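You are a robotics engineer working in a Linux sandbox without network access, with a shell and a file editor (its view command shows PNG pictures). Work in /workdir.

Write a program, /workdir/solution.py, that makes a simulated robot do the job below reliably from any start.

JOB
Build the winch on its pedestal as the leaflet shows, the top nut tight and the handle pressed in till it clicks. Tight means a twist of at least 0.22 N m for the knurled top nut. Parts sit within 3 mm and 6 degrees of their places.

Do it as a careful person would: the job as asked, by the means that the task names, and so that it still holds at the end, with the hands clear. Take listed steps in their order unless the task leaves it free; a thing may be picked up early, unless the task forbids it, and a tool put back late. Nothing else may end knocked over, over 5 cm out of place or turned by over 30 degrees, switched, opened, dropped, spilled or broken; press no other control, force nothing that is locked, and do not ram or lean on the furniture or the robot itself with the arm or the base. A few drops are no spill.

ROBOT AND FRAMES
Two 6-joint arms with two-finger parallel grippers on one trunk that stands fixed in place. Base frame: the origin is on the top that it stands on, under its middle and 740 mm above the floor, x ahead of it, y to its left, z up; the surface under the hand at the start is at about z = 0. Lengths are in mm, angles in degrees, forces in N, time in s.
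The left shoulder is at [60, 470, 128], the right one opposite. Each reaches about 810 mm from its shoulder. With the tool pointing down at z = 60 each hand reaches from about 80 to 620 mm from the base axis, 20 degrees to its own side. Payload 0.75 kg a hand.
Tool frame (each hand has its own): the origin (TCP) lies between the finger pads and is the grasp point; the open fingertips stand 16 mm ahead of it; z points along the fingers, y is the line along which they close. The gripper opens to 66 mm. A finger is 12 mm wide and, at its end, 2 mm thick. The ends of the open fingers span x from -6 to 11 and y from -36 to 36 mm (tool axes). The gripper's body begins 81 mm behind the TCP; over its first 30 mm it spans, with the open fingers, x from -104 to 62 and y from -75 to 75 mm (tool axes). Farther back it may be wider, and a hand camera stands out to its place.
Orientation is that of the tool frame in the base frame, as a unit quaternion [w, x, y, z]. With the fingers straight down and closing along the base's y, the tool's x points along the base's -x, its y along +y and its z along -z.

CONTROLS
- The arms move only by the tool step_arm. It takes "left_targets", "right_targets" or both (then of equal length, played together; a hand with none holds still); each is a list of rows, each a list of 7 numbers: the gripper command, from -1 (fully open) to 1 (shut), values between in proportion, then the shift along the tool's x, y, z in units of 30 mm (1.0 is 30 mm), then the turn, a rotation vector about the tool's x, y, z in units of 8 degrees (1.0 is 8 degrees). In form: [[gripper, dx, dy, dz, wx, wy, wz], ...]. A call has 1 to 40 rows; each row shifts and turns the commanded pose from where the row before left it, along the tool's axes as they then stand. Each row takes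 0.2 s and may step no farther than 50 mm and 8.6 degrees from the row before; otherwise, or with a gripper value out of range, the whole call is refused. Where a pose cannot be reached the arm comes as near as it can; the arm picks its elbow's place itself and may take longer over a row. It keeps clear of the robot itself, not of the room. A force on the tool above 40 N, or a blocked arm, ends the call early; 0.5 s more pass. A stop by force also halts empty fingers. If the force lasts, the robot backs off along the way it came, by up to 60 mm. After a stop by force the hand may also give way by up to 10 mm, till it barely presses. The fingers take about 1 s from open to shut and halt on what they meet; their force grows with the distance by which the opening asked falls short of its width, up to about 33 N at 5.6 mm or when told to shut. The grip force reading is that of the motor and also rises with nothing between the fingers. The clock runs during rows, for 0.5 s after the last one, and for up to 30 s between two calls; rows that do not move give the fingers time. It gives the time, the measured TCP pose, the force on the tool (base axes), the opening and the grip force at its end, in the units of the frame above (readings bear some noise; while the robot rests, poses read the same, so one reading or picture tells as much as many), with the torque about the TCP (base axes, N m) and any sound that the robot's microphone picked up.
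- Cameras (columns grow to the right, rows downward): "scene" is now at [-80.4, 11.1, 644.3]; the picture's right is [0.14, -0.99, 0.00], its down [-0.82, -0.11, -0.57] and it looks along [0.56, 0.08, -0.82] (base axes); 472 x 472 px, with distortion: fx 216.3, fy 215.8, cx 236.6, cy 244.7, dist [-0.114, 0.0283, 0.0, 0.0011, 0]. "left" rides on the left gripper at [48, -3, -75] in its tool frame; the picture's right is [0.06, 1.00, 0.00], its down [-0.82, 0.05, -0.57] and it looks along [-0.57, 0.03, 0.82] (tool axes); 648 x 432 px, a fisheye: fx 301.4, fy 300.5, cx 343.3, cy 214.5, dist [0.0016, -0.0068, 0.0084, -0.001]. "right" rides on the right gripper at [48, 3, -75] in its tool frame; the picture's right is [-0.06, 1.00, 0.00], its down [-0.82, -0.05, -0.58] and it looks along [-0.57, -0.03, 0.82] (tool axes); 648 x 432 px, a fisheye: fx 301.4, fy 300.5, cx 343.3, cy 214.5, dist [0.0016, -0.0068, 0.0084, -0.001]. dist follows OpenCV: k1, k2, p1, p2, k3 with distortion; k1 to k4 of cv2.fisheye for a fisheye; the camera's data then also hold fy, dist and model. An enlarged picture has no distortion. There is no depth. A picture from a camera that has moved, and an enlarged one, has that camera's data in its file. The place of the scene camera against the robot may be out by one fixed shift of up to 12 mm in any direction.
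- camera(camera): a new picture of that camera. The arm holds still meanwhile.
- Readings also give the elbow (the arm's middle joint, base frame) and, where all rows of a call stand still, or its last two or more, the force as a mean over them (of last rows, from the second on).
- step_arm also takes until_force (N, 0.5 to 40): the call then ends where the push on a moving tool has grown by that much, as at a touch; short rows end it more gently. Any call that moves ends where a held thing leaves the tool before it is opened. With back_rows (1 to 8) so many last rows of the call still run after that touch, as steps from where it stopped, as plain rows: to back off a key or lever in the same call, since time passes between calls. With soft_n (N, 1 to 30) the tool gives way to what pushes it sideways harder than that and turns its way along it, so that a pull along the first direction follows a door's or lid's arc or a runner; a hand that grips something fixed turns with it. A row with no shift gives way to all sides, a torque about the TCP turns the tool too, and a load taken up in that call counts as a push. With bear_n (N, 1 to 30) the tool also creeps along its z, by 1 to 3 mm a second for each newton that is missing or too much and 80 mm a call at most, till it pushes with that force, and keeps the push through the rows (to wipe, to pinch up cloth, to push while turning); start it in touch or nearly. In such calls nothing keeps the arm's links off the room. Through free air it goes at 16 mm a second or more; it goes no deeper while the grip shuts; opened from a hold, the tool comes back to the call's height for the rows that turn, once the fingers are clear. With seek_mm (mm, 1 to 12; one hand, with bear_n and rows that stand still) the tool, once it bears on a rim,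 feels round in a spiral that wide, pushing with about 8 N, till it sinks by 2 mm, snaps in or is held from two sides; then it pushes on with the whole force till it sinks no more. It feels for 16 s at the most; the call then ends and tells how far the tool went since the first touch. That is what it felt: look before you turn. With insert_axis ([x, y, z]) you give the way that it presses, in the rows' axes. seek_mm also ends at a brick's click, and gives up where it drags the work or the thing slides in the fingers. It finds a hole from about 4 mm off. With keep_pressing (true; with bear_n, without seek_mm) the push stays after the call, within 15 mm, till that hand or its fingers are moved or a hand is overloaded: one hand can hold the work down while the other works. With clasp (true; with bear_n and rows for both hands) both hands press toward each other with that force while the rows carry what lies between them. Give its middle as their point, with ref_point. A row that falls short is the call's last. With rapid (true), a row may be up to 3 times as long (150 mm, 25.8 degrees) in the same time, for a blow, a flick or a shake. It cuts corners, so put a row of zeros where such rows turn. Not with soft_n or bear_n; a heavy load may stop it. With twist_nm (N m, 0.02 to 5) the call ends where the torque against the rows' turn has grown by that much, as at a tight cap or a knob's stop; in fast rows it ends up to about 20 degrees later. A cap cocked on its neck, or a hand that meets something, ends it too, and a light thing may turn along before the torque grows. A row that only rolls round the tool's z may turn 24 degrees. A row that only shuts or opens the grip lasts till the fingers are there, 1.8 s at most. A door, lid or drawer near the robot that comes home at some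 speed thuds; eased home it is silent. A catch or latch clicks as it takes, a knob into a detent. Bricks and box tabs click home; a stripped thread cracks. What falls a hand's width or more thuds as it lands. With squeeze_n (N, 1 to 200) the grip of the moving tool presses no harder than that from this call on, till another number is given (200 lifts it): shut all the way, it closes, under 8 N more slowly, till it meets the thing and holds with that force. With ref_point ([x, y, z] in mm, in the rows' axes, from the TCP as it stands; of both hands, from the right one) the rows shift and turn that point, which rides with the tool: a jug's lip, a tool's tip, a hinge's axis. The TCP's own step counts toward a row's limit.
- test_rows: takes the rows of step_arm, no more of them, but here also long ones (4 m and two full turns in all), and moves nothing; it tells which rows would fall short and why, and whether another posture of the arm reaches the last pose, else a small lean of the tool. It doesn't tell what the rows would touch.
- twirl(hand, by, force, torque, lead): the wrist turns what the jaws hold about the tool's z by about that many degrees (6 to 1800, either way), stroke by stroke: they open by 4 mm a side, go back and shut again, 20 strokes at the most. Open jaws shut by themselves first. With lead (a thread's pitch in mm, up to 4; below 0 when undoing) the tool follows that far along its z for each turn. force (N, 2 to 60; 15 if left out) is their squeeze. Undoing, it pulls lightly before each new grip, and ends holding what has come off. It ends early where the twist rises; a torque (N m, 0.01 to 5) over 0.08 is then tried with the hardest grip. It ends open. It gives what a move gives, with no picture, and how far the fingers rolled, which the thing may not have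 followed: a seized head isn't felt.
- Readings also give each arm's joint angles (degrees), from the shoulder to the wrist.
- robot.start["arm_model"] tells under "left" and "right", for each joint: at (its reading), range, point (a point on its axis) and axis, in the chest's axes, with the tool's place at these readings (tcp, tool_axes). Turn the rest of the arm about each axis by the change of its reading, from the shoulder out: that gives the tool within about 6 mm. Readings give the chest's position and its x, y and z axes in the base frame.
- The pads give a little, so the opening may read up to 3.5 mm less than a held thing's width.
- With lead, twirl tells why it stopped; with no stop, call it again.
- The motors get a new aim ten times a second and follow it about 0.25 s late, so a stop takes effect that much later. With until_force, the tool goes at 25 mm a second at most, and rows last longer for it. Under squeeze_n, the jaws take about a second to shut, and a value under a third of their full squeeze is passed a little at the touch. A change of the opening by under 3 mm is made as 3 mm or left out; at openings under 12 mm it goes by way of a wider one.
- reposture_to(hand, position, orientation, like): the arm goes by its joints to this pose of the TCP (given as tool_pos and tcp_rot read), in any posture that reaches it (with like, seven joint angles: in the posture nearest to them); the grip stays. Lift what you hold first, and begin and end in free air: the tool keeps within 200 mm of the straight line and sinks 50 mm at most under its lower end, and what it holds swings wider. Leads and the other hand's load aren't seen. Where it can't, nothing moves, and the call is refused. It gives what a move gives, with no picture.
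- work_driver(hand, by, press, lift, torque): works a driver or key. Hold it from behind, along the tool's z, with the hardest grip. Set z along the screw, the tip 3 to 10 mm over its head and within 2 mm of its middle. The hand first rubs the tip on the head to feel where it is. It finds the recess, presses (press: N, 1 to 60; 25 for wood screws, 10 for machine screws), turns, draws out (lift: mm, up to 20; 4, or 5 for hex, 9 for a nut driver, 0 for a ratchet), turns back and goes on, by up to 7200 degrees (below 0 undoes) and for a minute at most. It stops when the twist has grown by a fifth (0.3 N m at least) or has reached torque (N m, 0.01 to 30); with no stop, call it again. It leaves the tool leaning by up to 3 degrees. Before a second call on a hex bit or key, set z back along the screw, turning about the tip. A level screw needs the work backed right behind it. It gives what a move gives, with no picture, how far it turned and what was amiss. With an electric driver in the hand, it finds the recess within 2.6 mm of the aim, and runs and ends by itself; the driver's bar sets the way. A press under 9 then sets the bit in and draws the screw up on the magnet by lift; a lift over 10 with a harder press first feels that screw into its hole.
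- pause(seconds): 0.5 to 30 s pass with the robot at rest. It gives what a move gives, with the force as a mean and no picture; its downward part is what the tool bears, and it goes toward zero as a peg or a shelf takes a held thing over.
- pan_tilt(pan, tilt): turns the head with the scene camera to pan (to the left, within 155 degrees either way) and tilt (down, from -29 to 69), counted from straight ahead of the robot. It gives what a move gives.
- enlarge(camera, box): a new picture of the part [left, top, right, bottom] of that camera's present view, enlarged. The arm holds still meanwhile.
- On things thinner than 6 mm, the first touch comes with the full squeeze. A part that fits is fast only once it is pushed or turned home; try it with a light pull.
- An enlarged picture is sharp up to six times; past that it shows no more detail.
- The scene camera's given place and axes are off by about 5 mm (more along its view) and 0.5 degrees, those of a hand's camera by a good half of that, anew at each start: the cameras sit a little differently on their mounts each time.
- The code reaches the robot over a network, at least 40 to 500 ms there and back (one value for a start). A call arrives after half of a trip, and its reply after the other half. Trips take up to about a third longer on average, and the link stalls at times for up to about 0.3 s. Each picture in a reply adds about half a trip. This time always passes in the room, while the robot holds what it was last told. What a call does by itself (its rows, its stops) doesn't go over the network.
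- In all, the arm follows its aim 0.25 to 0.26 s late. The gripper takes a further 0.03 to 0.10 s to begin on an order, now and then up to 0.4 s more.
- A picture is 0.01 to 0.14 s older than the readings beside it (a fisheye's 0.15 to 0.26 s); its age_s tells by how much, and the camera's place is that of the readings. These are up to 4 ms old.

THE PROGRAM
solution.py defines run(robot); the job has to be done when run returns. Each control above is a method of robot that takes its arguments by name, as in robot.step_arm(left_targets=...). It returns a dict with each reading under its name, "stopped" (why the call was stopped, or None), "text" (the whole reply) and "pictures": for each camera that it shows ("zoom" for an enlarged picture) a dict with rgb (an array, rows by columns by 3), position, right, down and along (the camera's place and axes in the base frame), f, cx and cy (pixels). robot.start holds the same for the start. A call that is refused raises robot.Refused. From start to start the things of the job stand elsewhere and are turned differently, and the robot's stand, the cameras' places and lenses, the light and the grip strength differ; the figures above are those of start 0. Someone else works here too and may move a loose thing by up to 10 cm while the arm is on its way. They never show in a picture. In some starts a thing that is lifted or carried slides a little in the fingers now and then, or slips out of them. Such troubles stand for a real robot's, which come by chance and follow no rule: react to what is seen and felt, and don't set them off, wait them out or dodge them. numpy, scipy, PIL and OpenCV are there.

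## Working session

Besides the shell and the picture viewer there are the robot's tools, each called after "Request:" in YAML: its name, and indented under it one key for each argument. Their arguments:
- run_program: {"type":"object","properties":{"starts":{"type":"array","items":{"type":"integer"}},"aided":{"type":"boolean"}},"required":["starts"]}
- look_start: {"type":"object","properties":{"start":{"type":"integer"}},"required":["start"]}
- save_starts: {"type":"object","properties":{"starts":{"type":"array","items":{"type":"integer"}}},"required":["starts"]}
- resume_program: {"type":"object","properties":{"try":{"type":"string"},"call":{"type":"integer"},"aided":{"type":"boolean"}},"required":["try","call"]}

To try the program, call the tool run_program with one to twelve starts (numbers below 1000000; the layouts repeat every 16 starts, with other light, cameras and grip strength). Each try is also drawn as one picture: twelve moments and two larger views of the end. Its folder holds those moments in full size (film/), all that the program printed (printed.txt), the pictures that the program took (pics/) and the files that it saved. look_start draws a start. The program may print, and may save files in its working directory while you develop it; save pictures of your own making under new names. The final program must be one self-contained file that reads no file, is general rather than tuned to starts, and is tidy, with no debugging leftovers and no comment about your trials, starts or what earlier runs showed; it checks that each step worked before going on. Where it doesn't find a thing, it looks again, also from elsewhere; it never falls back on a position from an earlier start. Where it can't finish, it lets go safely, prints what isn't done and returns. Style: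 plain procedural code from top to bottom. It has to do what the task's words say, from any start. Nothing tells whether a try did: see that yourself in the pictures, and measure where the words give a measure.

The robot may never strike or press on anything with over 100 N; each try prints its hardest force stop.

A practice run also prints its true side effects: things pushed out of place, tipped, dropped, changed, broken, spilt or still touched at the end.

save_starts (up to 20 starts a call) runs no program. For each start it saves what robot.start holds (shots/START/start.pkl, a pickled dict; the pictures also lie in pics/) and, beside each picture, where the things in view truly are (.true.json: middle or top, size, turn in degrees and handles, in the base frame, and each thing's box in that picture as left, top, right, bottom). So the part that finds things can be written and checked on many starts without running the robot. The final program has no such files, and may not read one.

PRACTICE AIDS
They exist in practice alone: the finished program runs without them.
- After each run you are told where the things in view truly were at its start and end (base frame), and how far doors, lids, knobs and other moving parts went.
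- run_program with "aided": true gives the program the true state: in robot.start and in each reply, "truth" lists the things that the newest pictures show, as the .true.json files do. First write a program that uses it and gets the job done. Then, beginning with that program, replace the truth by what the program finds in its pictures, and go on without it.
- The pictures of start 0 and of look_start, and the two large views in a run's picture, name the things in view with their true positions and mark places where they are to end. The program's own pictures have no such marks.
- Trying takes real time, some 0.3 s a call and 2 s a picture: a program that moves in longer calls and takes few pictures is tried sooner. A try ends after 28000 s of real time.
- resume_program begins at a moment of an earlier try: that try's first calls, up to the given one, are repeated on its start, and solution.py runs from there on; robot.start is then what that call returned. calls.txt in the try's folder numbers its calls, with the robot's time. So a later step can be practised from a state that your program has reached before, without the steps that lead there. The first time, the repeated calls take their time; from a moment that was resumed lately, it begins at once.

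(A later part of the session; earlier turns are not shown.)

View /workdir/v/a.png

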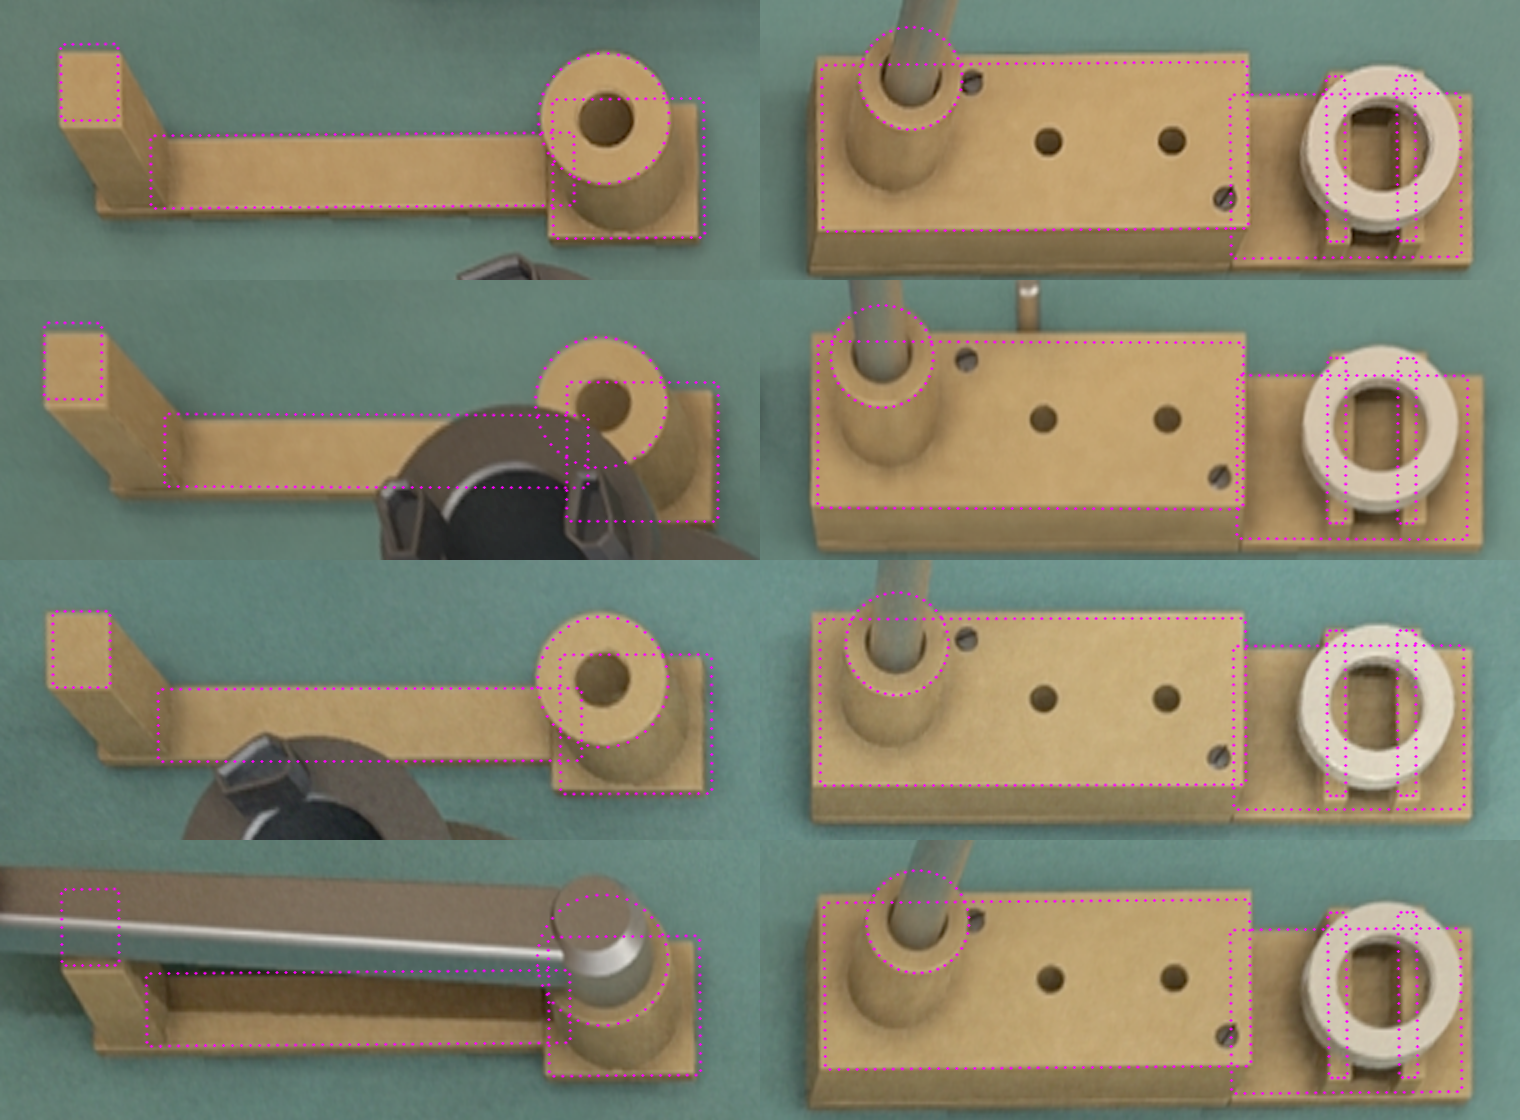

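```bash
cd /workdir && ls && wc -l src/*.py && cat src/00_head.py src/10_geometry.py src/20_arm.py
```

```text
build.py
dev
pics
runs
shots
solution.py
src
start0
t
v
  124 src/00_head.py
   69 src/10_geometry.py
  197 src/20_arm.py
  158 src/30_paths.py
  199 src/40_vision.py
  151 src/50_calibrate.py
   41 src/55_pedestal.py
  195 src/60_parts.py
   25 src/65_survey.py
  197 src/70_plan.py
  377 src/80_handle.py
 1733 total
"""Builds the self-tailing winch on its pedestal, part by part as the leaflet shows."""
import itertools
import re

import cv2
import numpy as np
from numpy.linalg import inv, norm
from scipy.optimize import least_squares
from scipy.spatial.distance import cdist
from scipy.spatial.transform import Rotation
from debug import *  #D

# ---------------------------------------------------------------- the robot
HANDS = ('left', 'right')
OTHER = {'left': 'right', 'right': 'left'}
SHOULDER = {'left': np.array([60., 470, 128]), 'right': np.array([60., -470, 128])}
TURN_SIGN = {'left': -1, 'right': 1}
UPPER_ARM, FOREARM, HAND_LENGTH = (60, 0, 300), 300, 200
JOINT_RANGE = np.array([[-60, -100, 16, -150, 14, -174], [150, 68, 176, 150, 125, 174]])
PARK_POSTURE = np.array([5., -35, 108, 0, 100, 0])
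HEAD_POSES = ((0, 58), (15, 52), (-15, 52))
MIDDLE_POSTURE = np.array([45., -10, 75, 0, 100, 0])
JOINT_SETS = np.array(list(itertools.product((0, 1), repeat=6)))[1:]
FREE_AIR = 28
ESCAPE_STEPS = np.array([12 * np.array(step) / norm(step) for step in itertools.product((-1, 0, 1), (-1, 0, 1), (0, 1))
                         if any(step)])
# The joints give under weight: the links' weights (kg), each joint's softness, and its play, unloaded and per degree of sag.
LINK_WEIGHTS = (0.24, 0.3, 0.67)
SOFTNESS = np.array([0, 0.137, 0.0865, 0.42, 0.324, 0])
PLAY = np.array([[0.26, 0.06, 0.27, 0.13, 0.12, 0.22], [0, 0.47, 0.3, 0.05, 0, 0]])
JITTER = np.array([0.08, 0.1, 0.12, 0.12, 0.15, 0.15])
# How far the six joint readings, the shoulder's place and the camera's seat may be out.
ERROR_SPREAD = np.array([3.] * 6 + [12, 12, 5] + [5] * 3 + [1.2] * 3)
MAP_SCALE = 1.5
FAINTEST_EDGE = 0.004
SEARCH_PATTERN = [(0, 0)] * 2 + [(r * np.cos(a), r * np.sin(a)) for r, n in ((1.3, 6), (2.6, 10))
                                 for a in np.arange(n) * 2 * np.pi / n]

# The gripping face of a finger (x, z in the hand's frame), whose end is at z = 16.
PAD = np.array([(-1.9, 16), (8.1, 16), (13, 0), (-7.6, 0)])

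# ---------------------------------------------------------------- the pedestal, from the foot of its post
POST_TOP, BOSS_TOP, POCKET_TOP = 183.1, 37.3, 38
BOSSES = ((0, 35), (0, -35))
BASE_POCKETS = ((29.9, 22.1, 141), (-29.9, -22.1, -39))
DRUM_POCKETS = ((0, 26, 180), (0, -26, 0))

# ---------------------------------------------------------------- the parts, each from the middle of its foot
# section: the cut (radius, height) through a round part, over its top from the inside to the outside.
# width: across the fingers.  bite: how far the fingers reach down over the top.  leans: of the hand, camera side up.
# turns: the hand's headings against the part.  alike: the turn after which the part looks the same (0: any).
SMALL_LEANS = (35, 40, 30, -30, -40)
TOPPLED_LEANS = (40, 45, -45, -50, -55)
RING_LEANS = (40, 25, 10, 0, -15, -30, -40)
KINDS = {
    'pedestal': dict(section=[(0, 120), (8.39, 120), (8.39, 181.6), (9.65, POST_TOP), (13.73, POST_TOP), (14.95, 181.6),
                              (14.95, 50), (18, 50), (18, 25), (61.9, 25), (61.9, 20)], alike=180),
    'pin': dict(section=[(0, 30), (3, 30), (4, 29), (4, 1)], width=8, bite=10, leans=SMALL_LEANS),
    'gear': dict(section=[(4.25, 0), (4.25, 12), (16, 12), (16, 0)], width=31.5, bite=8, leans=SMALL_LEANS,
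                 turns=(11.25,), alike=22.5),
    'pawl': dict(section=[(0, 14), (8.5, 14), (8.5, 0)], width=17, bite=6.5, leans=SMALL_LEANS, turns=(90, -90), alike=360),
    'washer': dict(section=[(15.25, 1), (15.25, 4), (16.25, 5), (24.45, 5), (24.95, 4.5), (24.95, 0.5)], width=50, bite=7,
                   leans=(45,) + RING_LEANS),
    'cage': dict(section=[(15.35, 1), (15.35, 23), (16.35, 24), (20.5, 24), (21, 23.5), (21, 0.5)], width=42, bite=13,
                 leans=(45,) + RING_LEANS),
    'spacer': dict(section=[(15.3, 1), (15.3, 9), (16.3, 10), (19.95, 10), (20.45, 9.5), (20.45, 0.5)], width=41, bite=7,
                   leans=(45,) + RING_LEANS),
    'drum': dict(section=[(21.3, 31), (21.3, 89), (22.3, 90), (39, 90), (39, 86), (31, 83), (28, 79), (28, 48), (30, 45),
                          (57, 33.5), (59.9, 29.5), (59.9, 0)], width=56, bite=30, leans=(-80,),
                 turns=range(0, 180, 15), alike=180, over='cage', weight=0.5),
    'deep jaw': dict(section=[(15.3, 22), (15.3, 33), (16.3, 34), (21, 34), (22, 33), (22, 24), (42, 19), (42, 0)],
                     width=44, bite=7.5, leans=RING_LEANS),
    'ring': dict(section=[(22.3, 1), (22.3, 8), (23.3, 9), (26.95, 9), (27.45, 8.5), (27.45, 0.5)], width=55, bite=6.5,
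                 leans=RING_LEANS),
    'flat jaw': dict(section=[(15.3, 1), (15.3, 14), (16.3, 15), (21, 15), (22, 14), (22, 6.3), (42, 4.5), (42, 1)],
                     width=44, bite=6.5, leans=RING_LEANS),
    'feeder': dict(section=[(15.25, 1), (15.25, 8), (16.25, 9), (22.45, 9), (22.95, 8.5), (22.95, 0.5)], width=46, bite=6.5,
                   leans=RING_LEANS, turns=(0, 25, -25, 50, -50, 180, 155, -155, 130, -130), alike=360),
    'nut': dict(section=[(15.3, 1), (15.3, 11), (16.3, 12), (24.45, 12), (25, 11.5), (25, 0.5)], width=50.5, bite=8,
                leans=(0, -8, -15, 15, -25, 25, -40)),
    'spindle': dict(section=[(0, 104), (8.6, 104), (8.6, 121), (9.6, 122), (11.95, 122), (12.45, 121.5), (12.45, 100),
                             (8, 100), (8, 1)], width=25, bite=13, leans=(-20, -40, 0, 20, 40, 45, -50), over='nut',
                    weight=0.2),
    'handle': dict(section=[(0, 30), (12, 30), (16, 26), (16, 14), (8.3, 14), (8.3, 1), (7, -0.4)], width=19.5, bite=15,
                   leans=(0, -12, 15, -25, 30, -40, 45, -55, 60), turns=(0, 180), alike=360, over='spindle', weight=0.3),
    'knob': dict(section=[(0, 122), (9, 122), (16, 116), (13.3, 106), (15.5, 79), (14, 43)]),
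}
# The handle's bar from the head to the knob (x, half width, underside, top), and where along it its weight lies.
BAR = np.array([(13, 11, 16, 28), (178, 8.5, 29, 41)])
KNOB, BALANCE = 192, 128
PAWL_TOP = [(-8, 1.55), (-6, 3.63), (-2.85, 3.63), (7.25, 1.47)]
PAWL_SIDE = [(-8.5, 1.7), (-6.2, 4), (-2.8, 4), (8.5, 1.6)]
POCKET_RIMS = ([(-10, 2.5), (-6.7, 5.5), (-2.6, 5.5), (10, 2.9)], [(-11.2, 3), (-7.2, 6.7), (-2.5, 6.7), (11.2, 3.8)])

# ---------------------------------------------------------------- the leaflet's steps
# The part, what carries it, its seat there (x, y, z, turn), and the heights over the seat at which it is clear of
# the work, at which its close fit begins, and at which it may be let go.
DROPS = (2, 10, 20, 35, 50)
STEPS = [dict(zip(('kind', 'on', 'seat', 'clear', 'entry', 'release'), row)) for row in [
    *[('pin', 'pedestal', (x, y, 25, 0), 12.3, 12.3, (1,)) for x, y in BOSSES],
    *[('gear', 'pedestal', (x, y, BOSS_TOP, 0), 17.7, 17.7, (1,)) for x, y in BOSSES],
    *[('pawl', 'pedestal', (x, y, POCKET_TOP - 5, turn), 5, 5, (1,)) for x, y, turn in BASE_POCKETS],
    *[(kind, 'pedestal', (0, 0, z, 0), POST_TOP - z, POST_TOP - z, DROPS)
      for kind, z in (('washer', 52), ('cage', 57), ('spacer', 81), ('cage', 91))],
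    ('drum', 'pedestal', (0, 0, 27, 90), 156, 58, (1,)),
    *[('pawl', 'drum', (x, y, 94, turn), 5, 5, (1,)) for x, y, turn in DRUM_POCKETS],
    ('deep jaw', 'pedestal', (0, 0, 117, 0), 66, 45, DROPS[:2]),
    ('ring', 'pedestal', (0, 0, 141, 0), 42, 10, (2, 5)),
    ('flat jaw', 'pedestal', (0, 0, 151, 0), 32, 32, (1,)),
    ('feeder', 'pedestal', (0, 0, 166, 180), 17, 17, (1,)),
    ('nut', 'pedestal', (0, 0, 181, 0), 2, 2, (0,)),
    ('spindle', 'pedestal', (0, 0, 84, 0), 99, 99, (1,)),
    ('handle', 'pedestal', (0, 0, 192, -90), 14, 14, (2,)),
]]

THREAD_LEAD, NUT_TIGHT, NUT_TWIST = 2, 175, 0.35

ARM, JOB = {}, {}


class Trouble(Exception):
    """A step did not work."""


# ---------------------------------------------------------------- geometry
# Poses are 4 x 4 matrices (or stacks of them), lengths mm, angles degrees.

def about(axis, degrees):
    """The turn about the x, y or z axis (0, 1, 2)."""
    a = np.radians(degrees)
    i, j = (axis + 1) % 3, (axis + 2) % 3
    m = np.zeros(np.shape(a) + (4, 4))
    m[..., axis, axis] = m[..., 3, 3] = 1
    m[..., i, i] = m[..., j, j] = np.cos(a)
    m[..., j, i], m[..., i, j] = np.sin(a), -np.sin(a)
    return m


def shift(x, y, z):
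    m = np.tile(np.eye(4), np.broadcast(x, y, z).shape + (1, 1))
    m[..., 0, 3], m[..., 1, 3], m[..., 2, 3] = x, y, z
    return m


def pose(six):
    """The pose of a shift and a rotation vector."""
    m = np.eye(4)
    m[:3, 3] = six[:3]
    m[:3, :3] = cv2.Rodrigues(np.radians(np.asarray(six[3:], float)))[0]
    return m


def six_of(m):
    return np.r_[m[:3, 3], Rotation.from_matrix(m[:3, :3]).as_rotvec(degrees=True)]


def carry(m, points):
    """Points taken through a pose."""
    points = np.asarray(points, float)
    moved = points @ np.swapaxes(m[..., :3, :3], -1, -2)
    return moved + (m[..., :3, 3] if points.ndim == 1 else m[..., None, :3, 3])


def nudged(m, six, point=(0, 0, 0)):
    """A pose shifted, and turned about a point of its own, along the outer axes."""
    centre = carry(m, point)
    return shift(*centre) @ pose(six) @ shift(*-centre) @ m


def gap(a, b, point=(0, 0, 0)):
    """The nudge that takes pose a to pose b."""
    return np.r_[carry(b, point) - carry(a, point), six_of(b @ inv(a))[3:]]


def wrap(degrees):
    return (degrees + 180) % 360 - 180


def heading(v):
    return np.degrees(np.arctan2(v[..., 1], v[..., 0]))


def lean_of(m):
    """How far a pose's z axis is from upright."""
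    return np.degrees(np.arccos(np.clip(m[..., 2, 2], -1, 1)))


def slopes(function, x, step=0.01):
    """A function's value and its derivatives."""
    value = function(x)
    return value, np.stack([(function(x + d) - value) / step for d in step * np.eye(len(x))], -1)


# ---------------------------------------------------------------- the arms' kinematics

def chain(h, q):
    """The elbow, wrist and tool frames at joint angles q."""
    q = np.asarray(q, float)
    s = TURN_SIGN[h]
    elbow = shift(*SHOULDER[h]) @ about(2, s * q[..., 0]) @ about(1, q[..., 1]) @ shift(*UPPER_ARM)
    wrist = elbow @ about(1, q[..., 2]) @ shift(0, 0, FOREARM)
    tool = wrist @ about(2, s * q[..., 3]) @ about(1, q[..., 4]) @ about(2, s * q[..., 5])
    return elbow, wrist, tool @ shift(0, 0, HAND_LENGTH)


def solve_chain(h, tool):
    """The joint angles of a tool frame; not-a-number beyond the reach."""
    s = TURN_SIGN[h]
    w = tool[..., :3, 3] - HAND_LENGTH * tool[..., :3, 2] - SHOULDER[h]
    upper, offset = norm(UPPER_ARM), np.degrees(np.arctan2(UPPER_ARM[0], UPPER_ARM[2]))
    d = norm(w, axis=-1)
    with np.errstate(invalid='ignore'):
        at_shoulder = np.degrees(np.arccos((upper ** 2 + d ** 2 - FOREARM ** 2) / (2 * upper * d)))
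        at_elbow = np.degrees(np.arccos((upper ** 2 + FOREARM ** 2 - d ** 2) / (2 * upper * FOREARM)))
    lift = np.degrees(np.arccos(w[..., 2] / d)) - at_shoulder - offset
    bend = 180 - at_elbow + offset
    m = about(1, -lift - bend) @ about(2, -heading(w)) @ tool
    return np.stack([s * heading(w), lift, bend, s * heading(m[..., :2, 2]), lean_of(m),
                     s * heading(m[..., 2, :2] * [-1, 1])], -1)


def camera_pose(h, q, errors=None):
    """Where a hand's camera truly is at the joint readings q."""
    e = ARM[h]['errors'] if errors is None else errors
    return shift(*e[6:9]) @ chain(h, q + e[:6])[2] @ ARM[h]['mount'] @ pose(e[9:])


def hand_pose(h, q=None):
    """Where the fingers truly are, now or at the joint readings q."""
    return camera_pose(h, ARM[h]['q'] if q is None else q) @ inv(ARM[h]['eye'])


def joints_for(h, hand):
    """The joint readings at which the fingers truly are at this pose."""
    e = ARM[h]['errors']
    tool = shift(*-e[6:9]) @ hand @ ARM[h]['eye'] @ inv(ARM[h]['mount'] @ pose(e[9:]))
    return solve_chain(h, tool) - e[:6]


def joint_room(q):
    """The degrees left to the nearest joint limit, or till the wrist is over the shoulder; below zero out of reach."""
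    lift, bend = np.radians(q[..., 1]), np.radians(q[..., 2])
    outward = UPPER_ARM[0] * np.cos(lift) + UPPER_ARM[2] * np.sin(lift) + FOREARM * np.sin(lift + bend)
    room = np.minimum(q - JOINT_RANGE[0], JOINT_RANGE[1] - q).min(-1)
    return np.nan_to_num(np.minimum(room, (outward - 70) / 4), nan=-90)


def droop(h, q):
    """How far each joint's command lies from its reading at rest, and the friction's play about that."""
    elbow, wrist, tool = chain(h, q + np.eye(7, 6, -1))
    heights = [elbow[:, 2, 3], wrist[:, 2, 3], carry(tool, (-15, 0, -105))[:, 2], carry(tool, (3, 0, 15))[:, 2]]
    energy = np.r_[LINK_WEIGHTS, ARM[h]['weight']] @ heights
    sag = SOFTNESS * (energy[1:] - energy[0])
    return sag, PLAY[0] + PLAY[1] * abs(sag)


# ---------------------------------------------------------------- moving

def take_readings(reply):
    JOB['clicked'] |= bool(re.search('heard:.*(click|snap)', reply['text']))
    for h, arm in ARM.items():
        tool = shift(*reply[h + '_tool_pos'])
        tool[:3, :3] = Rotation.from_quat(np.roll(reply[h + '_tcp_rot'], -1)).as_matrix()
        arm['q'] = solve_chain(h, tool)
        if joint_room(arm['q']) < -20:
            arm['q'] = np.delete(reply[h + '_joint angles'], 2)
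        arm['tool'] = tool
        arm['width'], arm['force'] = reply[h + '_grip_width'], np.array(reply[h + '_force'])
        arm['reply'] = reply  #D


def play(h, aims, **options):
    """Commands a list of joint angles, one a row. Returns why the arm stopped, or None."""
    arm = ARM[h]
    for first in range(0, len(aims), 40):
        part = [arm['aim']] + list(aims[first:first + 40])
        tools = chain(h, part)[2]
        steps = [six_of(inv(a) @ b) / [30, 30, 30, 8, 8, 8] for a, b in zip(tools, tools[1:])]
        rows = [[arm['grip']] + np.where(abs(step) < 1e-9, 0, step).tolist() for step in steps]
        reply = JOB['robot'].step_arm(**{h + '_targets': rows}, **options)
        arm['aim'] = part[-1]
        take_readings(reply)
        note_call(h, reply)  #D
        stopped = reply['stopped'] or ('out of reach' if 'out of reach' in reply['text'] else None)
        if stopped:
            arm['aim'], arm['adrift'] = arm['q'] + droop(h, arm['q'])[0], True
        if arm['thing'] and ('left the tool' in reply['text'] or arm['width'] < KINDS[arm['thing']['kind']]['width'] / 2):
            kind = arm['thing']['kind']
            part_with(h, pose_of(arm['thing']), 'lost')
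            raise Trouble('the %s slipped out' % kind)
        if stopped:
            return stopped
    return None


def spaced(h, way, pace=1.0):
    """Rows along a way of joint angles, each within what a row may step."""
    way = np.array(way)
    fine = np.vstack([way[:1]] + [np.linspace(a, b, 13)[1:] for a, b in zip(way, way[1:])])
    tools = chain(h, fine)[2]
    far = norm(np.diff(tools[:, :3, 3], axis=0), axis=1)
    turned = np.degrees(norm(np.diff(tools[:, :3, :3], axis=0), axis=(1, 2))) / np.sqrt(2)
    cost = np.max([far / 42, turned / 7.5, abs(np.diff(fine, axis=0)).max(1) / 12], 0) / pace
    total = np.r_[0, np.cumsum(cost + 1e-9)]
    marks = np.linspace(0, total[-1], int(total[-1]) + 2)[1:]
    return list(np.stack([np.interp(marks, total, column) for column in fine.T], 1))


def follow(h, way, pace=1.0, wait=2, **options):
    """Leads the joints' readings along a way, allowing for sag and friction. At the end each joint is aimed at the
    middle of its play, where it does not creep."""
    arm = ARM[h]
    bias = np.clip(arm['bias'], -1, 1)
    aims, last = [arm['aim']], arm['q']
    for q in way:
        sag, slack = droop(h, q)
        aims.append(q + sag + bias + slack * np.clip((q - last) / 0.3, -1, 1))
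        last = q
    stopped = play(h, spaced(h, aims, pace) + aims[-1:] * wait + [last + sag + bias], **options)
    lag = aims[-1] - arm['q'] - sag
    arm['bias'] = bias / 2 if stopped else np.clip(bias, lag - slack, lag + slack)
    return stopped


def line(h, start, goal):
    """The joint readings along a straight move of the hand."""
    change = gap(start, goal)
    count = 1 + int(max(norm(change[:3]) / 12, norm(change[3:]) / 5))
    return joints_for(h, np.array([nudged(start, change * k / count) for k in range(1, count + 1)]))


def glide(h, goal, pace=0.5, wait=2):
    way = line(h, hand_pose(h), goal)
    if joint_room(way).min() < -3:
        raise Trouble('the %s arm cannot reach' % h)
    return follow(h, way, pace, wait)


def creep(h, goal, point, tolerance):
    """One small correction toward a hand pose. Friction and the motors' jitter make every joint that moves
    miss a little, so only those move that are worth it; the others are aimed at the middle of their play."""
    arm = ARM[h]
    q = arm['q']
    sag, slack = droop(h, q)
    miss, effect = slopes(lambda x: gap(goal, hand_pose(h, x), point) / tolerance, q)
    best = None
    for moving in JOINT_SETS:
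        part = effect * moving
        change = -np.linalg.solve(part.T @ part + 0.3 * np.eye(6), part.T @ miss)
        cost = norm(miss + effect @ change) ** 2 + norm(part * JITTER) ** 2
        if best is None or cost < best[0]:
            best = cost, change
    rest = q + best[1] + sag + arm['bias']
    aim = rest + slack * np.sign(best[1].round(4))
    stopped = play(h, spaced(h, [arm['aim'], aim], 0.25) + [aim] * 2 + [rest])
    lag, moved = aim - arm['q'] - sag, arm['q'] - q
    bias = np.where(abs(moved) > 0.08, 0.5 * (arm['bias'] + lag - slack * np.sign(moved)), arm['bias'])
    arm['bias'] = np.clip(bias, lag - slack, lag + slack)
    note_creep(h, best[1], moved, arm['bias'])  #D
    return stopped


def settle(h, goal, point=(0, 0, 0), across=0.5, up=1.0, turn=0.8, tries=12):
    """Brings a point of the hand to its place at this pose. Tells whether it got within the tolerances."""
    tolerance = np.array([across, across, up, turn, turn, turn])
    for attempt in range(tries + 1):
        miss = gap(goal, hand_pose(h), point) / tolerance
        note_settle(h, attempt, miss * tolerance)  #D
        if max(norm(miss[:2]), abs(miss[2:]).max()) < 1 + 0.6 * attempt / tries:
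            return True
        if attempt == tries or creep(h, goal, point, tolerance):
            return False


def set_fingers(h, width, **options):
    """Opens the fingers to a width; at 0 they shut on what is between them."""
    arm = ARM[h]
    arm['grip'] = float(np.clip(1 - width / 33, -1, 1))
    play(h, [arm['aim']] * 2, **options)


def reposture(h, q):
    """Goes by the robot's own joint move, after which the commanded pose is known exactly."""
    tool = chain(h, q)[2]
    take_readings(JOB['robot'].reposture_to(
        hand=h, position=tool[:3, 3].tolist(), like=np.insert(q, 2, 0).tolist(),
        orientation=np.roll(Rotation.from_matrix(tool[:3, :3]).as_quat(), 1).tolist()))
    ARM[h].update(aim=np.array(q, float), adrift=False)
```

```bash
cd /workdir && cat src/30_paths.py src/40_vision.py
```

```text
# ---------------------------------------------------------------- keeping clear
# An obstacle is an upright rounded block: x, y, turn, half length, half width, rounding, top.

def block(x, y, radius, top, turn=0, length=0, width=0):
    return [x, y, turn, length, width, radius, top]


def hand_balls(width):
    """Balls (x, y, z, radius) that stand for a gripper with its fingers this far apart."""
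    balls = []
    for z in (16, 10, 3, -5, -14, -24, -34, -45):
        k = (16 - z) / 61
        for x in np.linspace(-4 - 22 * k, 9 + 20 * k, 3 + int(4 * k)):
            balls += [(x, s * (width / 2 + t), z, 0) for s in (-1, 1) for t in (0, 2.5 + 21.5 * k)]
    balls += [(x, s * (width / 2 + t), -58, 0) for x in (-19, 0, 19) for s in (-1, 1) for t in (0, 12, 24)]
    balls += [(x, y, z, 0) for x, z in ((19, -70), (0, -70), (-19, -70), (30, -94), (-30, -94))
              for y in np.linspace(-75, 75, 13)]
    balls += [(x, y, z, 0) for x, z in ((-87, -90), (-95, -93), (-104, -113), (-68, -130), (-70, -97), (-50, -100))
              for y in (-22, -7, 7, 22)]
    balls += [(x, y, z, 0) for x, z in ((54, -70), (63, -83), (50, -93), (41, -80)) for y in (-11, 0, 11)]
    balls += [(0, y, -115, 33) for y in (-15, 15)] + [(0, 0, z, 36) for z in (-145, -175, -200, -225)]
    return np.array(balls, float)


def distances(balls, obstacles):
    """How far each ball is from the nearest obstacle."""
    o = np.array(obstacles, float).reshape(-1, 7)
    flat = balls.reshape(-1, 4)
    near = flat[:, 2] - flat[:, 3]
    for x, y, turn, length, width, radius, top in o:
        size = np.hypot(length, width) + radius + 80
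        k = np.flatnonzero((abs(flat[:, 0] - x) < size) & (abs(flat[:, 1] - y) < size) & (flat[:, 2] < top + 80))
        local = abs((flat[k, :2] - (x, y)) @ about(2, turn)[:2, :2])
        side = norm(np.maximum(local - (length, width), 0), axis=1) - radius
        above = flat[k, 2] - top
        apart = np.where((side > 0) & (above > 0), np.hypot(side, above), np.maximum(side, above))
        near[k] = np.minimum(near[k], apart - flat[k, 3])
    return near.reshape(balls.shape[:-1])


def arm_balls(h, q, width, load=None):
    """The balls of a hand, of what it holds and of its forearm, at a stack of joint readings."""
    own = hand_balls(width) if load is None else np.vstack([hand_balls(width), load])
    elbow, wrist, _ = chain(h, q + ARM[h]['errors'][:6])
    forearm = np.stack([elbow[:, :3, 3] * k + wrist[:, :3, 3] * (1 - k) for k in np.linspace(0.15, 1, 6)], 1)
    centres = np.concatenate([carry(hand_pose(h, q), own[:, :3]), forearm + ARM[h]['errors'][6:9]], 1)
    radii = np.broadcast_to(np.r_[own[:, 3], [42] * 6], centres.shape[:2])
    return np.dstack([centres, radii])


def present_balls(h):
    return arm_balls(h, ARM[h]['q'][None], ARM[h]['width'], ARM[h]['load'])[0]


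def clearance(h, q, width, obstacles, load=None, tips=0, theirs=None):
    """The least distance of an arm from the obstacles, the top and the other arm, for a stack of joint readings.
    The fingers' ends count as so much (tips) farther off; theirs are the other arm's balls, if not its present ones."""
    q = np.atleast_2d(q)
    clear = np.full(len(q), -99.0)
    ok = joint_room(q) > -10
    if ok.any():
        balls = arm_balls(h, q[ok], width, load)
        apart = distances(balls, obstacles)
        own = hand_balls(width)
        apart[:, :len(own)] += tips * np.clip((own[:, 2] + 20) / 30, 0, 1)
        clear[ok] = apart.min(1)
    theirs = present_balls(OTHER[h]) if theirs is None else theirs
    if ok.any() and len(theirs):
        theirs = np.vstack([theirs[theirs[:, 3] > 0], theirs[::5]])
        mine = np.concatenate([balls[:, ::4], balls[:, -12:]], 1)
        between = cdist(mine[..., :3].reshape(-1, 3), theirs[:, :3]) - theirs[:, 3] - mine[..., 3].reshape(-1, 1)
        clear[ok] = np.minimum(clear[ok], between.reshape(len(mine), -1).min(1) - 20)
    return clear


def risen(h, q, height):
    """A way straight up by this height, drawn in toward the shoulder where the arm's reach ends."""
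    start = hand_pose(h, q)
    inward = SHOULDER[h][:2] - start[:2, 3]
    way, drawn = [], 0
    for up in np.arange(20, height + 10, 20):
        pulls = drawn + np.arange(0, 45, 4.0)
        x, y = np.outer(inward / norm(inward), pulls)
        options = joints_for(h, shift(x, y, up) @ start)
        good = (joint_room(options) > min(1, joint_room(q) - 1)) & (abs(options - q).max(1) < 90)
        if not good.any():
            break
        q, drawn = options[good.argmax()], pulls[good.argmax()]
        way.append(q)
    return way


def escape(h, q, obstacles):
    """A way from the joint readings q out into free air, each step toward the most room."""
    arm = ARM[h]
    way, clear = [q], clearance(h, q, arm['width'], obstacles, arm['load'])[0]
    while clear < FREE_AIR + 4 and len(way) < 20:
        options = joints_for(h, shift(*ESCAPE_STEPS.T) @ hand_pose(h, way[-1]))
        good = (joint_room(options) > min(1, joint_room(q) - 1)) & (abs(options - way[-1]).max(1) < 25)
        clears = np.where(good, clearance(h, options, arm['width'], obstacles, arm['load']), -99)
        best = (clears + 0.25 * ESCAPE_STEPS[:, 2]).argmax()
        if clears[best] < clear - 0.5:
            break
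        way.append(options[best])
        clear = clears[best]
    return way


def through(knots):
    return [q for a, b in zip(knots, knots[1:]) for q in np.linspace(a, b, 3 + int(abs(b - a).max() / 2.5))[1:]]


def route(h, goal, obstacles):
    """A clear way to the joint readings goal: straight, or else out, up, across and down."""
    arm = ARM[h]

    def clear_of(way):
        return clearance(h, np.array(way), arm['width'], obstacles, arm['load'])
    way = through([arm['q'], goal])
    hands = hand_pose(h, np.array(way))[:, :3, 3]
    wanted = [clear_of(q) - 2 + 0.25 * norm(hands - hand_pose(h, q)[:3, 3], axis=1) for q in (arm['q'], goal)]
    if (clear_of(way) > np.minimum(FREE_AIR, np.min(wanted, 0))).all():
        return way
    out, back = escape(h, arm['q'], obstacles), escape(h, goal, obstacles)
    wanted = min(FREE_AIR, clear_of([out[-1], back[-1]]).min() - 2)
    offsets = np.random.default_rng(0).normal(size=(20, 6)) * np.linspace(3, 25, 20)[:, None]
    offsets[:, 1] -= np.linspace(15, 50, 20)
    vias = np.clip((out[-1] + back[-1]) / 2 + offsets, JOINT_RANGE[0] + 8, JOINT_RANGE[1] - 8)
    best = None
    for via in [[], *vias[:, None], [MIDDLE_POSTURE]]:
        for level in (0, 110, 150, 190, 230, 270, 310) if len(via) == 0 else (0, 250):
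            up, down = ([q] + risen(h, q, level - hand_pose(h, q)[2, 3]) for q in (out[-1], back[-1]))
            way = up[1:] + through([up[-1], *via, down[-1]]) + down[-2::-1]
            clear = clear_of(way).min()
            if best is None or clear > best[0]:
                best = clear, out[1:] + way + back[-2::-1]
            if clear >= wanted:
                return best[1]
    if best[0] < min(12, wanted):
        raise Trouble('no clear way for the %s arm' % h)
    return best[1]


def travel(h, goal):
    """Takes an arm through free air to the joint readings goal."""
    arm = ARM[h]
    if arm['adrift']:
        reposture(h, arm['aim'])
    stopped = follow(h, route(h, goal, all_obstacles()), 0.7 if arm['load'] is not None else 1.0, 3)
    if stopped:
        raise Trouble('the %s arm was stopped on its way: %s' % (h, stopped))


def park(h):
    if abs(ARM[h]['q'] - PARK_POSTURE).max() > 5:
        travel(h, PARK_POSTURE)


# ---------------------------------------------------------------- cameras

def given_pose(picture):
    m = shift(*picture['position'])
    u, _, v = np.linalg.svd(np.array([picture['right'], picture['down'], picture['along']], float).T)
    m[:3, :3] = u @ v
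    return m


def project(picture, points):
    """The pixels of points given in the camera's own frame."""
    x, y, z = points[..., 0], points[..., 1], points[..., 2]
    k = picture.get('dist')
    if picture.get('model') == 'fisheye':
        r = np.hypot(x, y) + 1e-9
        angle = np.arctan2(r, z)
        scale = angle * np.polyval([k[3], k[2], k[1], k[0], 1], angle ** 2) / r
        u, v = x * scale, y * scale
    else:
        u, v = x / np.maximum(z, 1e-3), y / np.maximum(z, 1e-3)
        if k is not None:
            r2 = np.minimum(u * u + v * v, 4)
            scale = np.polyval([k[4], k[1], k[0], 1], r2)
            u, v = (u * scale + 2 * k[2] * u * v + k[3] * (r2 + 2 * u * u),
                    v * scale + 2 * k[3] * u * v + k[2] * (r2 + 2 * v * v))
    return np.stack([picture['f'] * u + picture['cx'], picture.get('fy', picture['f']) * v + picture['cy']], -1)


def pixels(picture, points):
    """The pixels of points of the room."""
    return project(picture, carry(inv(picture['pose']), points))


def snap(camera, points=None, margin=10):
    """A new picture; with points (in the camera's own frame), an enlarged one that takes them in."""
    if points is None:
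        reply = JOB['robot'].camera(camera=camera)
    else:
        whole = JOB['lens'][camera]
        size = np.array(whole['rgb'].shape[1::-1])
        spots = np.clip(project(whole, np.asarray(points, float)), 0, size)
        half = np.clip(np.ptp(spots, axis=0).max() / 2 + margin, 40, size.min() / 2)
        middle = np.clip((spots.min(0) + spots.max(0)) / 2, half, size - half)
        reply = JOB['robot'].enlarge(camera=camera, box=[int(v) for v in np.r_[middle - half, middle + half]])
    picture = dict(next(iter(reply['pictures'].values())), camera=camera)
    if camera in ARM:
        picture.update(q=ARM[camera]['q'], width=ARM[camera]['width'], pose=camera_pose(camera, ARM[camera]['q']))
    else:
        picture['pose'] = JOB['head_error'] @ given_pose(picture)
    note_picture(picture, reply)  #D
    return picture


def sample(image, spots):
    spots = spots.astype(np.float32)
    return cv2.remap(image, spots[..., 0], spots[..., 1], cv2.INTER_LINEAR, borderMode=cv2.BORDER_REPLICATE)


def tones(picture):
    """Log brightness and two colour differences, in which an edge is as strong in shade as in light."""
    if 'tones' not in picture:
        level = np.log(cv2.GaussianBlur(picture['rgb'].astype(np.float32), (0, 0), 1.0) + 4) / 2
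        picture['tones'] = np.dstack([level.mean(2), 1.5 * (level[..., 0] - level[..., 1]), level[..., 1] - level[..., 2]])
    return picture['tones']


# ---------------------------------------------------------------- fitting a thing's edges to pictures
# Edges are rows of a point and the direction of the edge there, in the thing's own frame.

def circle(radius, z, centre=(0, 0), count=40):
    a = (np.arange(count) + 0.5) * 2 * np.pi / count
    return np.c_[centre[0] + radius * np.cos(a), centre[1] + radius * np.sin(a), np.full(count, z),
                 -np.sin(a), np.cos(a), np.zeros(count)]


def segment(a, b, count=8):
    a, b = np.array(a, float), np.array(b, float)
    return np.c_[a + (np.arange(count)[:, None] + 0.5) / count * (b - a), np.tile((b - a) / norm(b - a), (count, 1))]


def polygon(corners, z, spacing=1.5):
    corners = np.c_[corners, np.full(len(corners), z)]
    return np.vstack([segment(a, b, 1 + int(norm(b - a) / spacing)) for a, b in zip(corners, np.roll(corners, -1, 0))])


def flanks(low, high, eye, count=10):
    """The two outlines, seen from the eye, of an upright cylinder or cone between two circles (radius, height)."""
    (r0, z0), (r1, z1) = low, high
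    at_eye = r0 + (r1 - r0) * (eye[2] - z0) / (z1 - z0)
    spread = np.degrees(np.arccos(np.clip(at_eye / (norm(eye[:2]) + 1e-9), -1, 1)))
    ways = [about(2, heading(eye) + s * spread)[:2, 0] for s in (-1, 1)]
    return np.vstack([segment([*r0 * way, z0], [*r1 * way, z1], count) for way in ways])


def behind(points, eye, radius, low, high, centre=(0, 0)):
    """Which points an upright cylinder hides from the eye."""
    ray, start = eye - points[:, :3], points[:, :2] - centre
    a, b = (ray[:, :2] ** 2).sum(1) + 1e-9, (start * ray[:, :2]).sum(1)
    square = b * b - a * ((start ** 2).sum(1) - radius ** 2)
    root = np.sqrt(np.maximum(square, 0))
    levels = np.sort((np.array([low, high]) - points[:, 2:3]) / (ray[:, 2:] + 1e-9), axis=1)
    enter = np.maximum(np.maximum((-b - root) / a, levels[:, 0]), 0)
    return (square > 0) & (np.minimum(np.minimum((root - b) / a, levels[:, 1]), 1) > enter)


def edge_pixels(picture, seen, edges):
    """Where edges lie in a picture, and their normals; seen is the thing's pose in the camera's frame."""
    spots = project(picture, carry(seen, edges[:, :3]))
    along = project(picture, carry(seen, edges[:, :3] + 0.1 * edges[:, 3:6])) - spots
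    along /= norm(along, axis=1, keepdims=True) + 1e-12
    return spots, along[:, ::-1] * [-1, 1]


def uncovered(picture, spots, border=4):
    """Which pixels lie in the picture and are not behind the camera's own fingers."""
    height, width = picture['rgb'].shape[:2]
    inside = ((spots > border) & (spots < (width - border - 1, height - border - 1))).all(-1)
    if 'fingers' not in picture:
        picture['fingers'] = finger_mask(picture)
    return inside & (picture['fingers'][np.clip(spots[..., 1], 0, height - 1).astype(int),
                                        np.clip(spots[..., 0], 0, width - 1).astype(int)] == 0)


def nearest_edges(picture, spots, normals, reach):
    """How far along each normal the likeliest edge of the picture lies, and its strength."""
    steps = np.arange(-reach - 2, reach + 3.0)
    across = spots[:, None] + steps[:, None] * normals[:, None]
    strip = sum(sample(tones(picture), across + k * normals[:, None, ::-1] * [-1, 1]) for k in (-2, 0, 2)) / 3
    slope = norm(strip[:, 2:] - strip[:, :-2], axis=2) / 2
    peaks = (slope[:, 1:-1] >= slope[:, 2:]) & (slope[:, 1:-1] > slope[:, :-2])
    score = peaks * np.sqrt(slope[:, 1:-1]) * np.exp(-(steps[2:-2] / reach) ** 2)
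    rows, best = np.arange(len(spots)), score.argmax(1) + 1
    before, top, after = slope[rows, best - 1], slope[rows, best], slope[rows, best + 1]
    offset = steps[best + 1] + np.clip(0.5 * (before - after) / (before - 2 * top + after - 1e-12), -0.5, 0.5)
    return offset, top * (score.max(1) > 0)


def fit_edges(pictures, edges_from, seen_in, x, spread, reaches=(10, 6, 4, 3), prior=None):
    """Fits the numbers x so that a thing's edges lie on those of the pictures. seen_in(x, picture) is the thing's
    pose in the camera's frame, edges_from(eye, picture) its visible edges, spread how far x may be from the prior.
    Returns x, the share of the visible edges that were met, their number, and what the pictures tell about x."""
    x = np.array(x, float)
    prior = x.copy() if prior is None else prior
    stiffness = np.diag(1 / np.asarray(spread, float) ** 2)
    for reach in reaches:
        misses, effects, count = [np.zeros(0)], [np.zeros((0, len(x)))], 0
        for picture in pictures:
            seen = seen_in(x, picture)
            edges = edges_from(inv(seen)[:3, 3], picture)
            spots, normals = edge_pixels(picture, seen, edges)
            keep = uncovered(picture, spots)
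            if not keep.any():
                continue
            edges, spots, normals = edges[keep], spots[keep], normals[keep]
            offset, strength = nearest_edges(picture, spots, normals, reach)
            effect = slopes(lambda y: (project(picture, carry(seen_in(y, picture), edges[:, :3])) * normals).sum(1), x)[1]
            misses.append(-offset[strength > FAINTEST_EDGE])
            effects.append(effect[strength > FAINTEST_EDGE])
            count += len(edges)
        miss, effect, change = np.concatenate(misses), np.vstack(effects), np.zeros(len(x))
        for scale in np.linspace(reach / 2, reach / 5, 8):
            weight = 1 / (1 + ((miss + effect @ change) / scale) ** 2) ** 2
            told = effect.T @ (effect * weight[:, None])
            change = -np.linalg.solve(told + stiffness, effect.T @ (weight * miss) + stiffness @ (x - prior))
        x += change
    return x, (abs(miss + effect @ change) < 1.2).sum() / max(count, 1), count, told


def slide_to_match(picture, guesses, edges, reach):
    """Of some guesses at a thing's pose in the camera's frame, the one that matches the picture best when it is
    slid by up to reach pixels. Returns its index, the slide and the match."""
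    shrink = max(1.0, reach / 30)
    key = ('ridges', round(shrink, 1))
    shrink = key[1]
    if key not in picture:
        small = cv2.resize(tones(picture), None, fx=1 / shrink, fy=1 / shrink, interpolation=cv2.INTER_AREA)
        small = cv2.GaussianBlur(small, (0, 0), 1.0)
        free = uncovered(picture, (np.dstack(np.meshgrid(*map(np.arange, small.shape[1::-1]))) + 0.5) * shrink)
        gx, gy = cv2.Sobel(small, -1, 1, 0) / 8, cv2.Sobel(small, -1, 0, 1) / 8
        picture[key] = []
        for a in np.arange(8) * np.pi / 8:
            ridge = norm(gx * np.float32(np.cos(a)) + gy * np.float32(np.sin(a)), axis=2)
            ridge /= ridge + 0.02
            picture[key].append(np.pad((ridge - cv2.GaussianBlur(ridge, (0, 0), 6)) * free, 70))
    ridges, r = picture[key], int(reach / shrink) + 1
    best = None
    for index, seen in enumerate(guesses):
        spots, normals = edge_pixels(picture, seen, edges)
        match = np.zeros((2 * r + 1, 2 * r + 1), np.float32)
        corners = np.round((spots + 0.5) / shrink - 0.5).astype(int) + 70 - r
        for (u, v), k in zip(corners, np.round(heading(normals) / 22.5).astype(int) % 8):
            if 0 <= u < ridges[k].shape[1] - 2 * r and 0 <= v < ridges[k].shape[0] - 2 * r:
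                match += ridges[k][v:v + 2 * r + 1, u:u + 2 * r + 1]
        v, u = np.unravel_index(match.argmax(), match.shape)
        if best is None or match[v, u] / len(edges) > best[2]:
            best = index, np.array([u - r, v - r]) * shrink, match[v, u] / len(edges)
    return best
```

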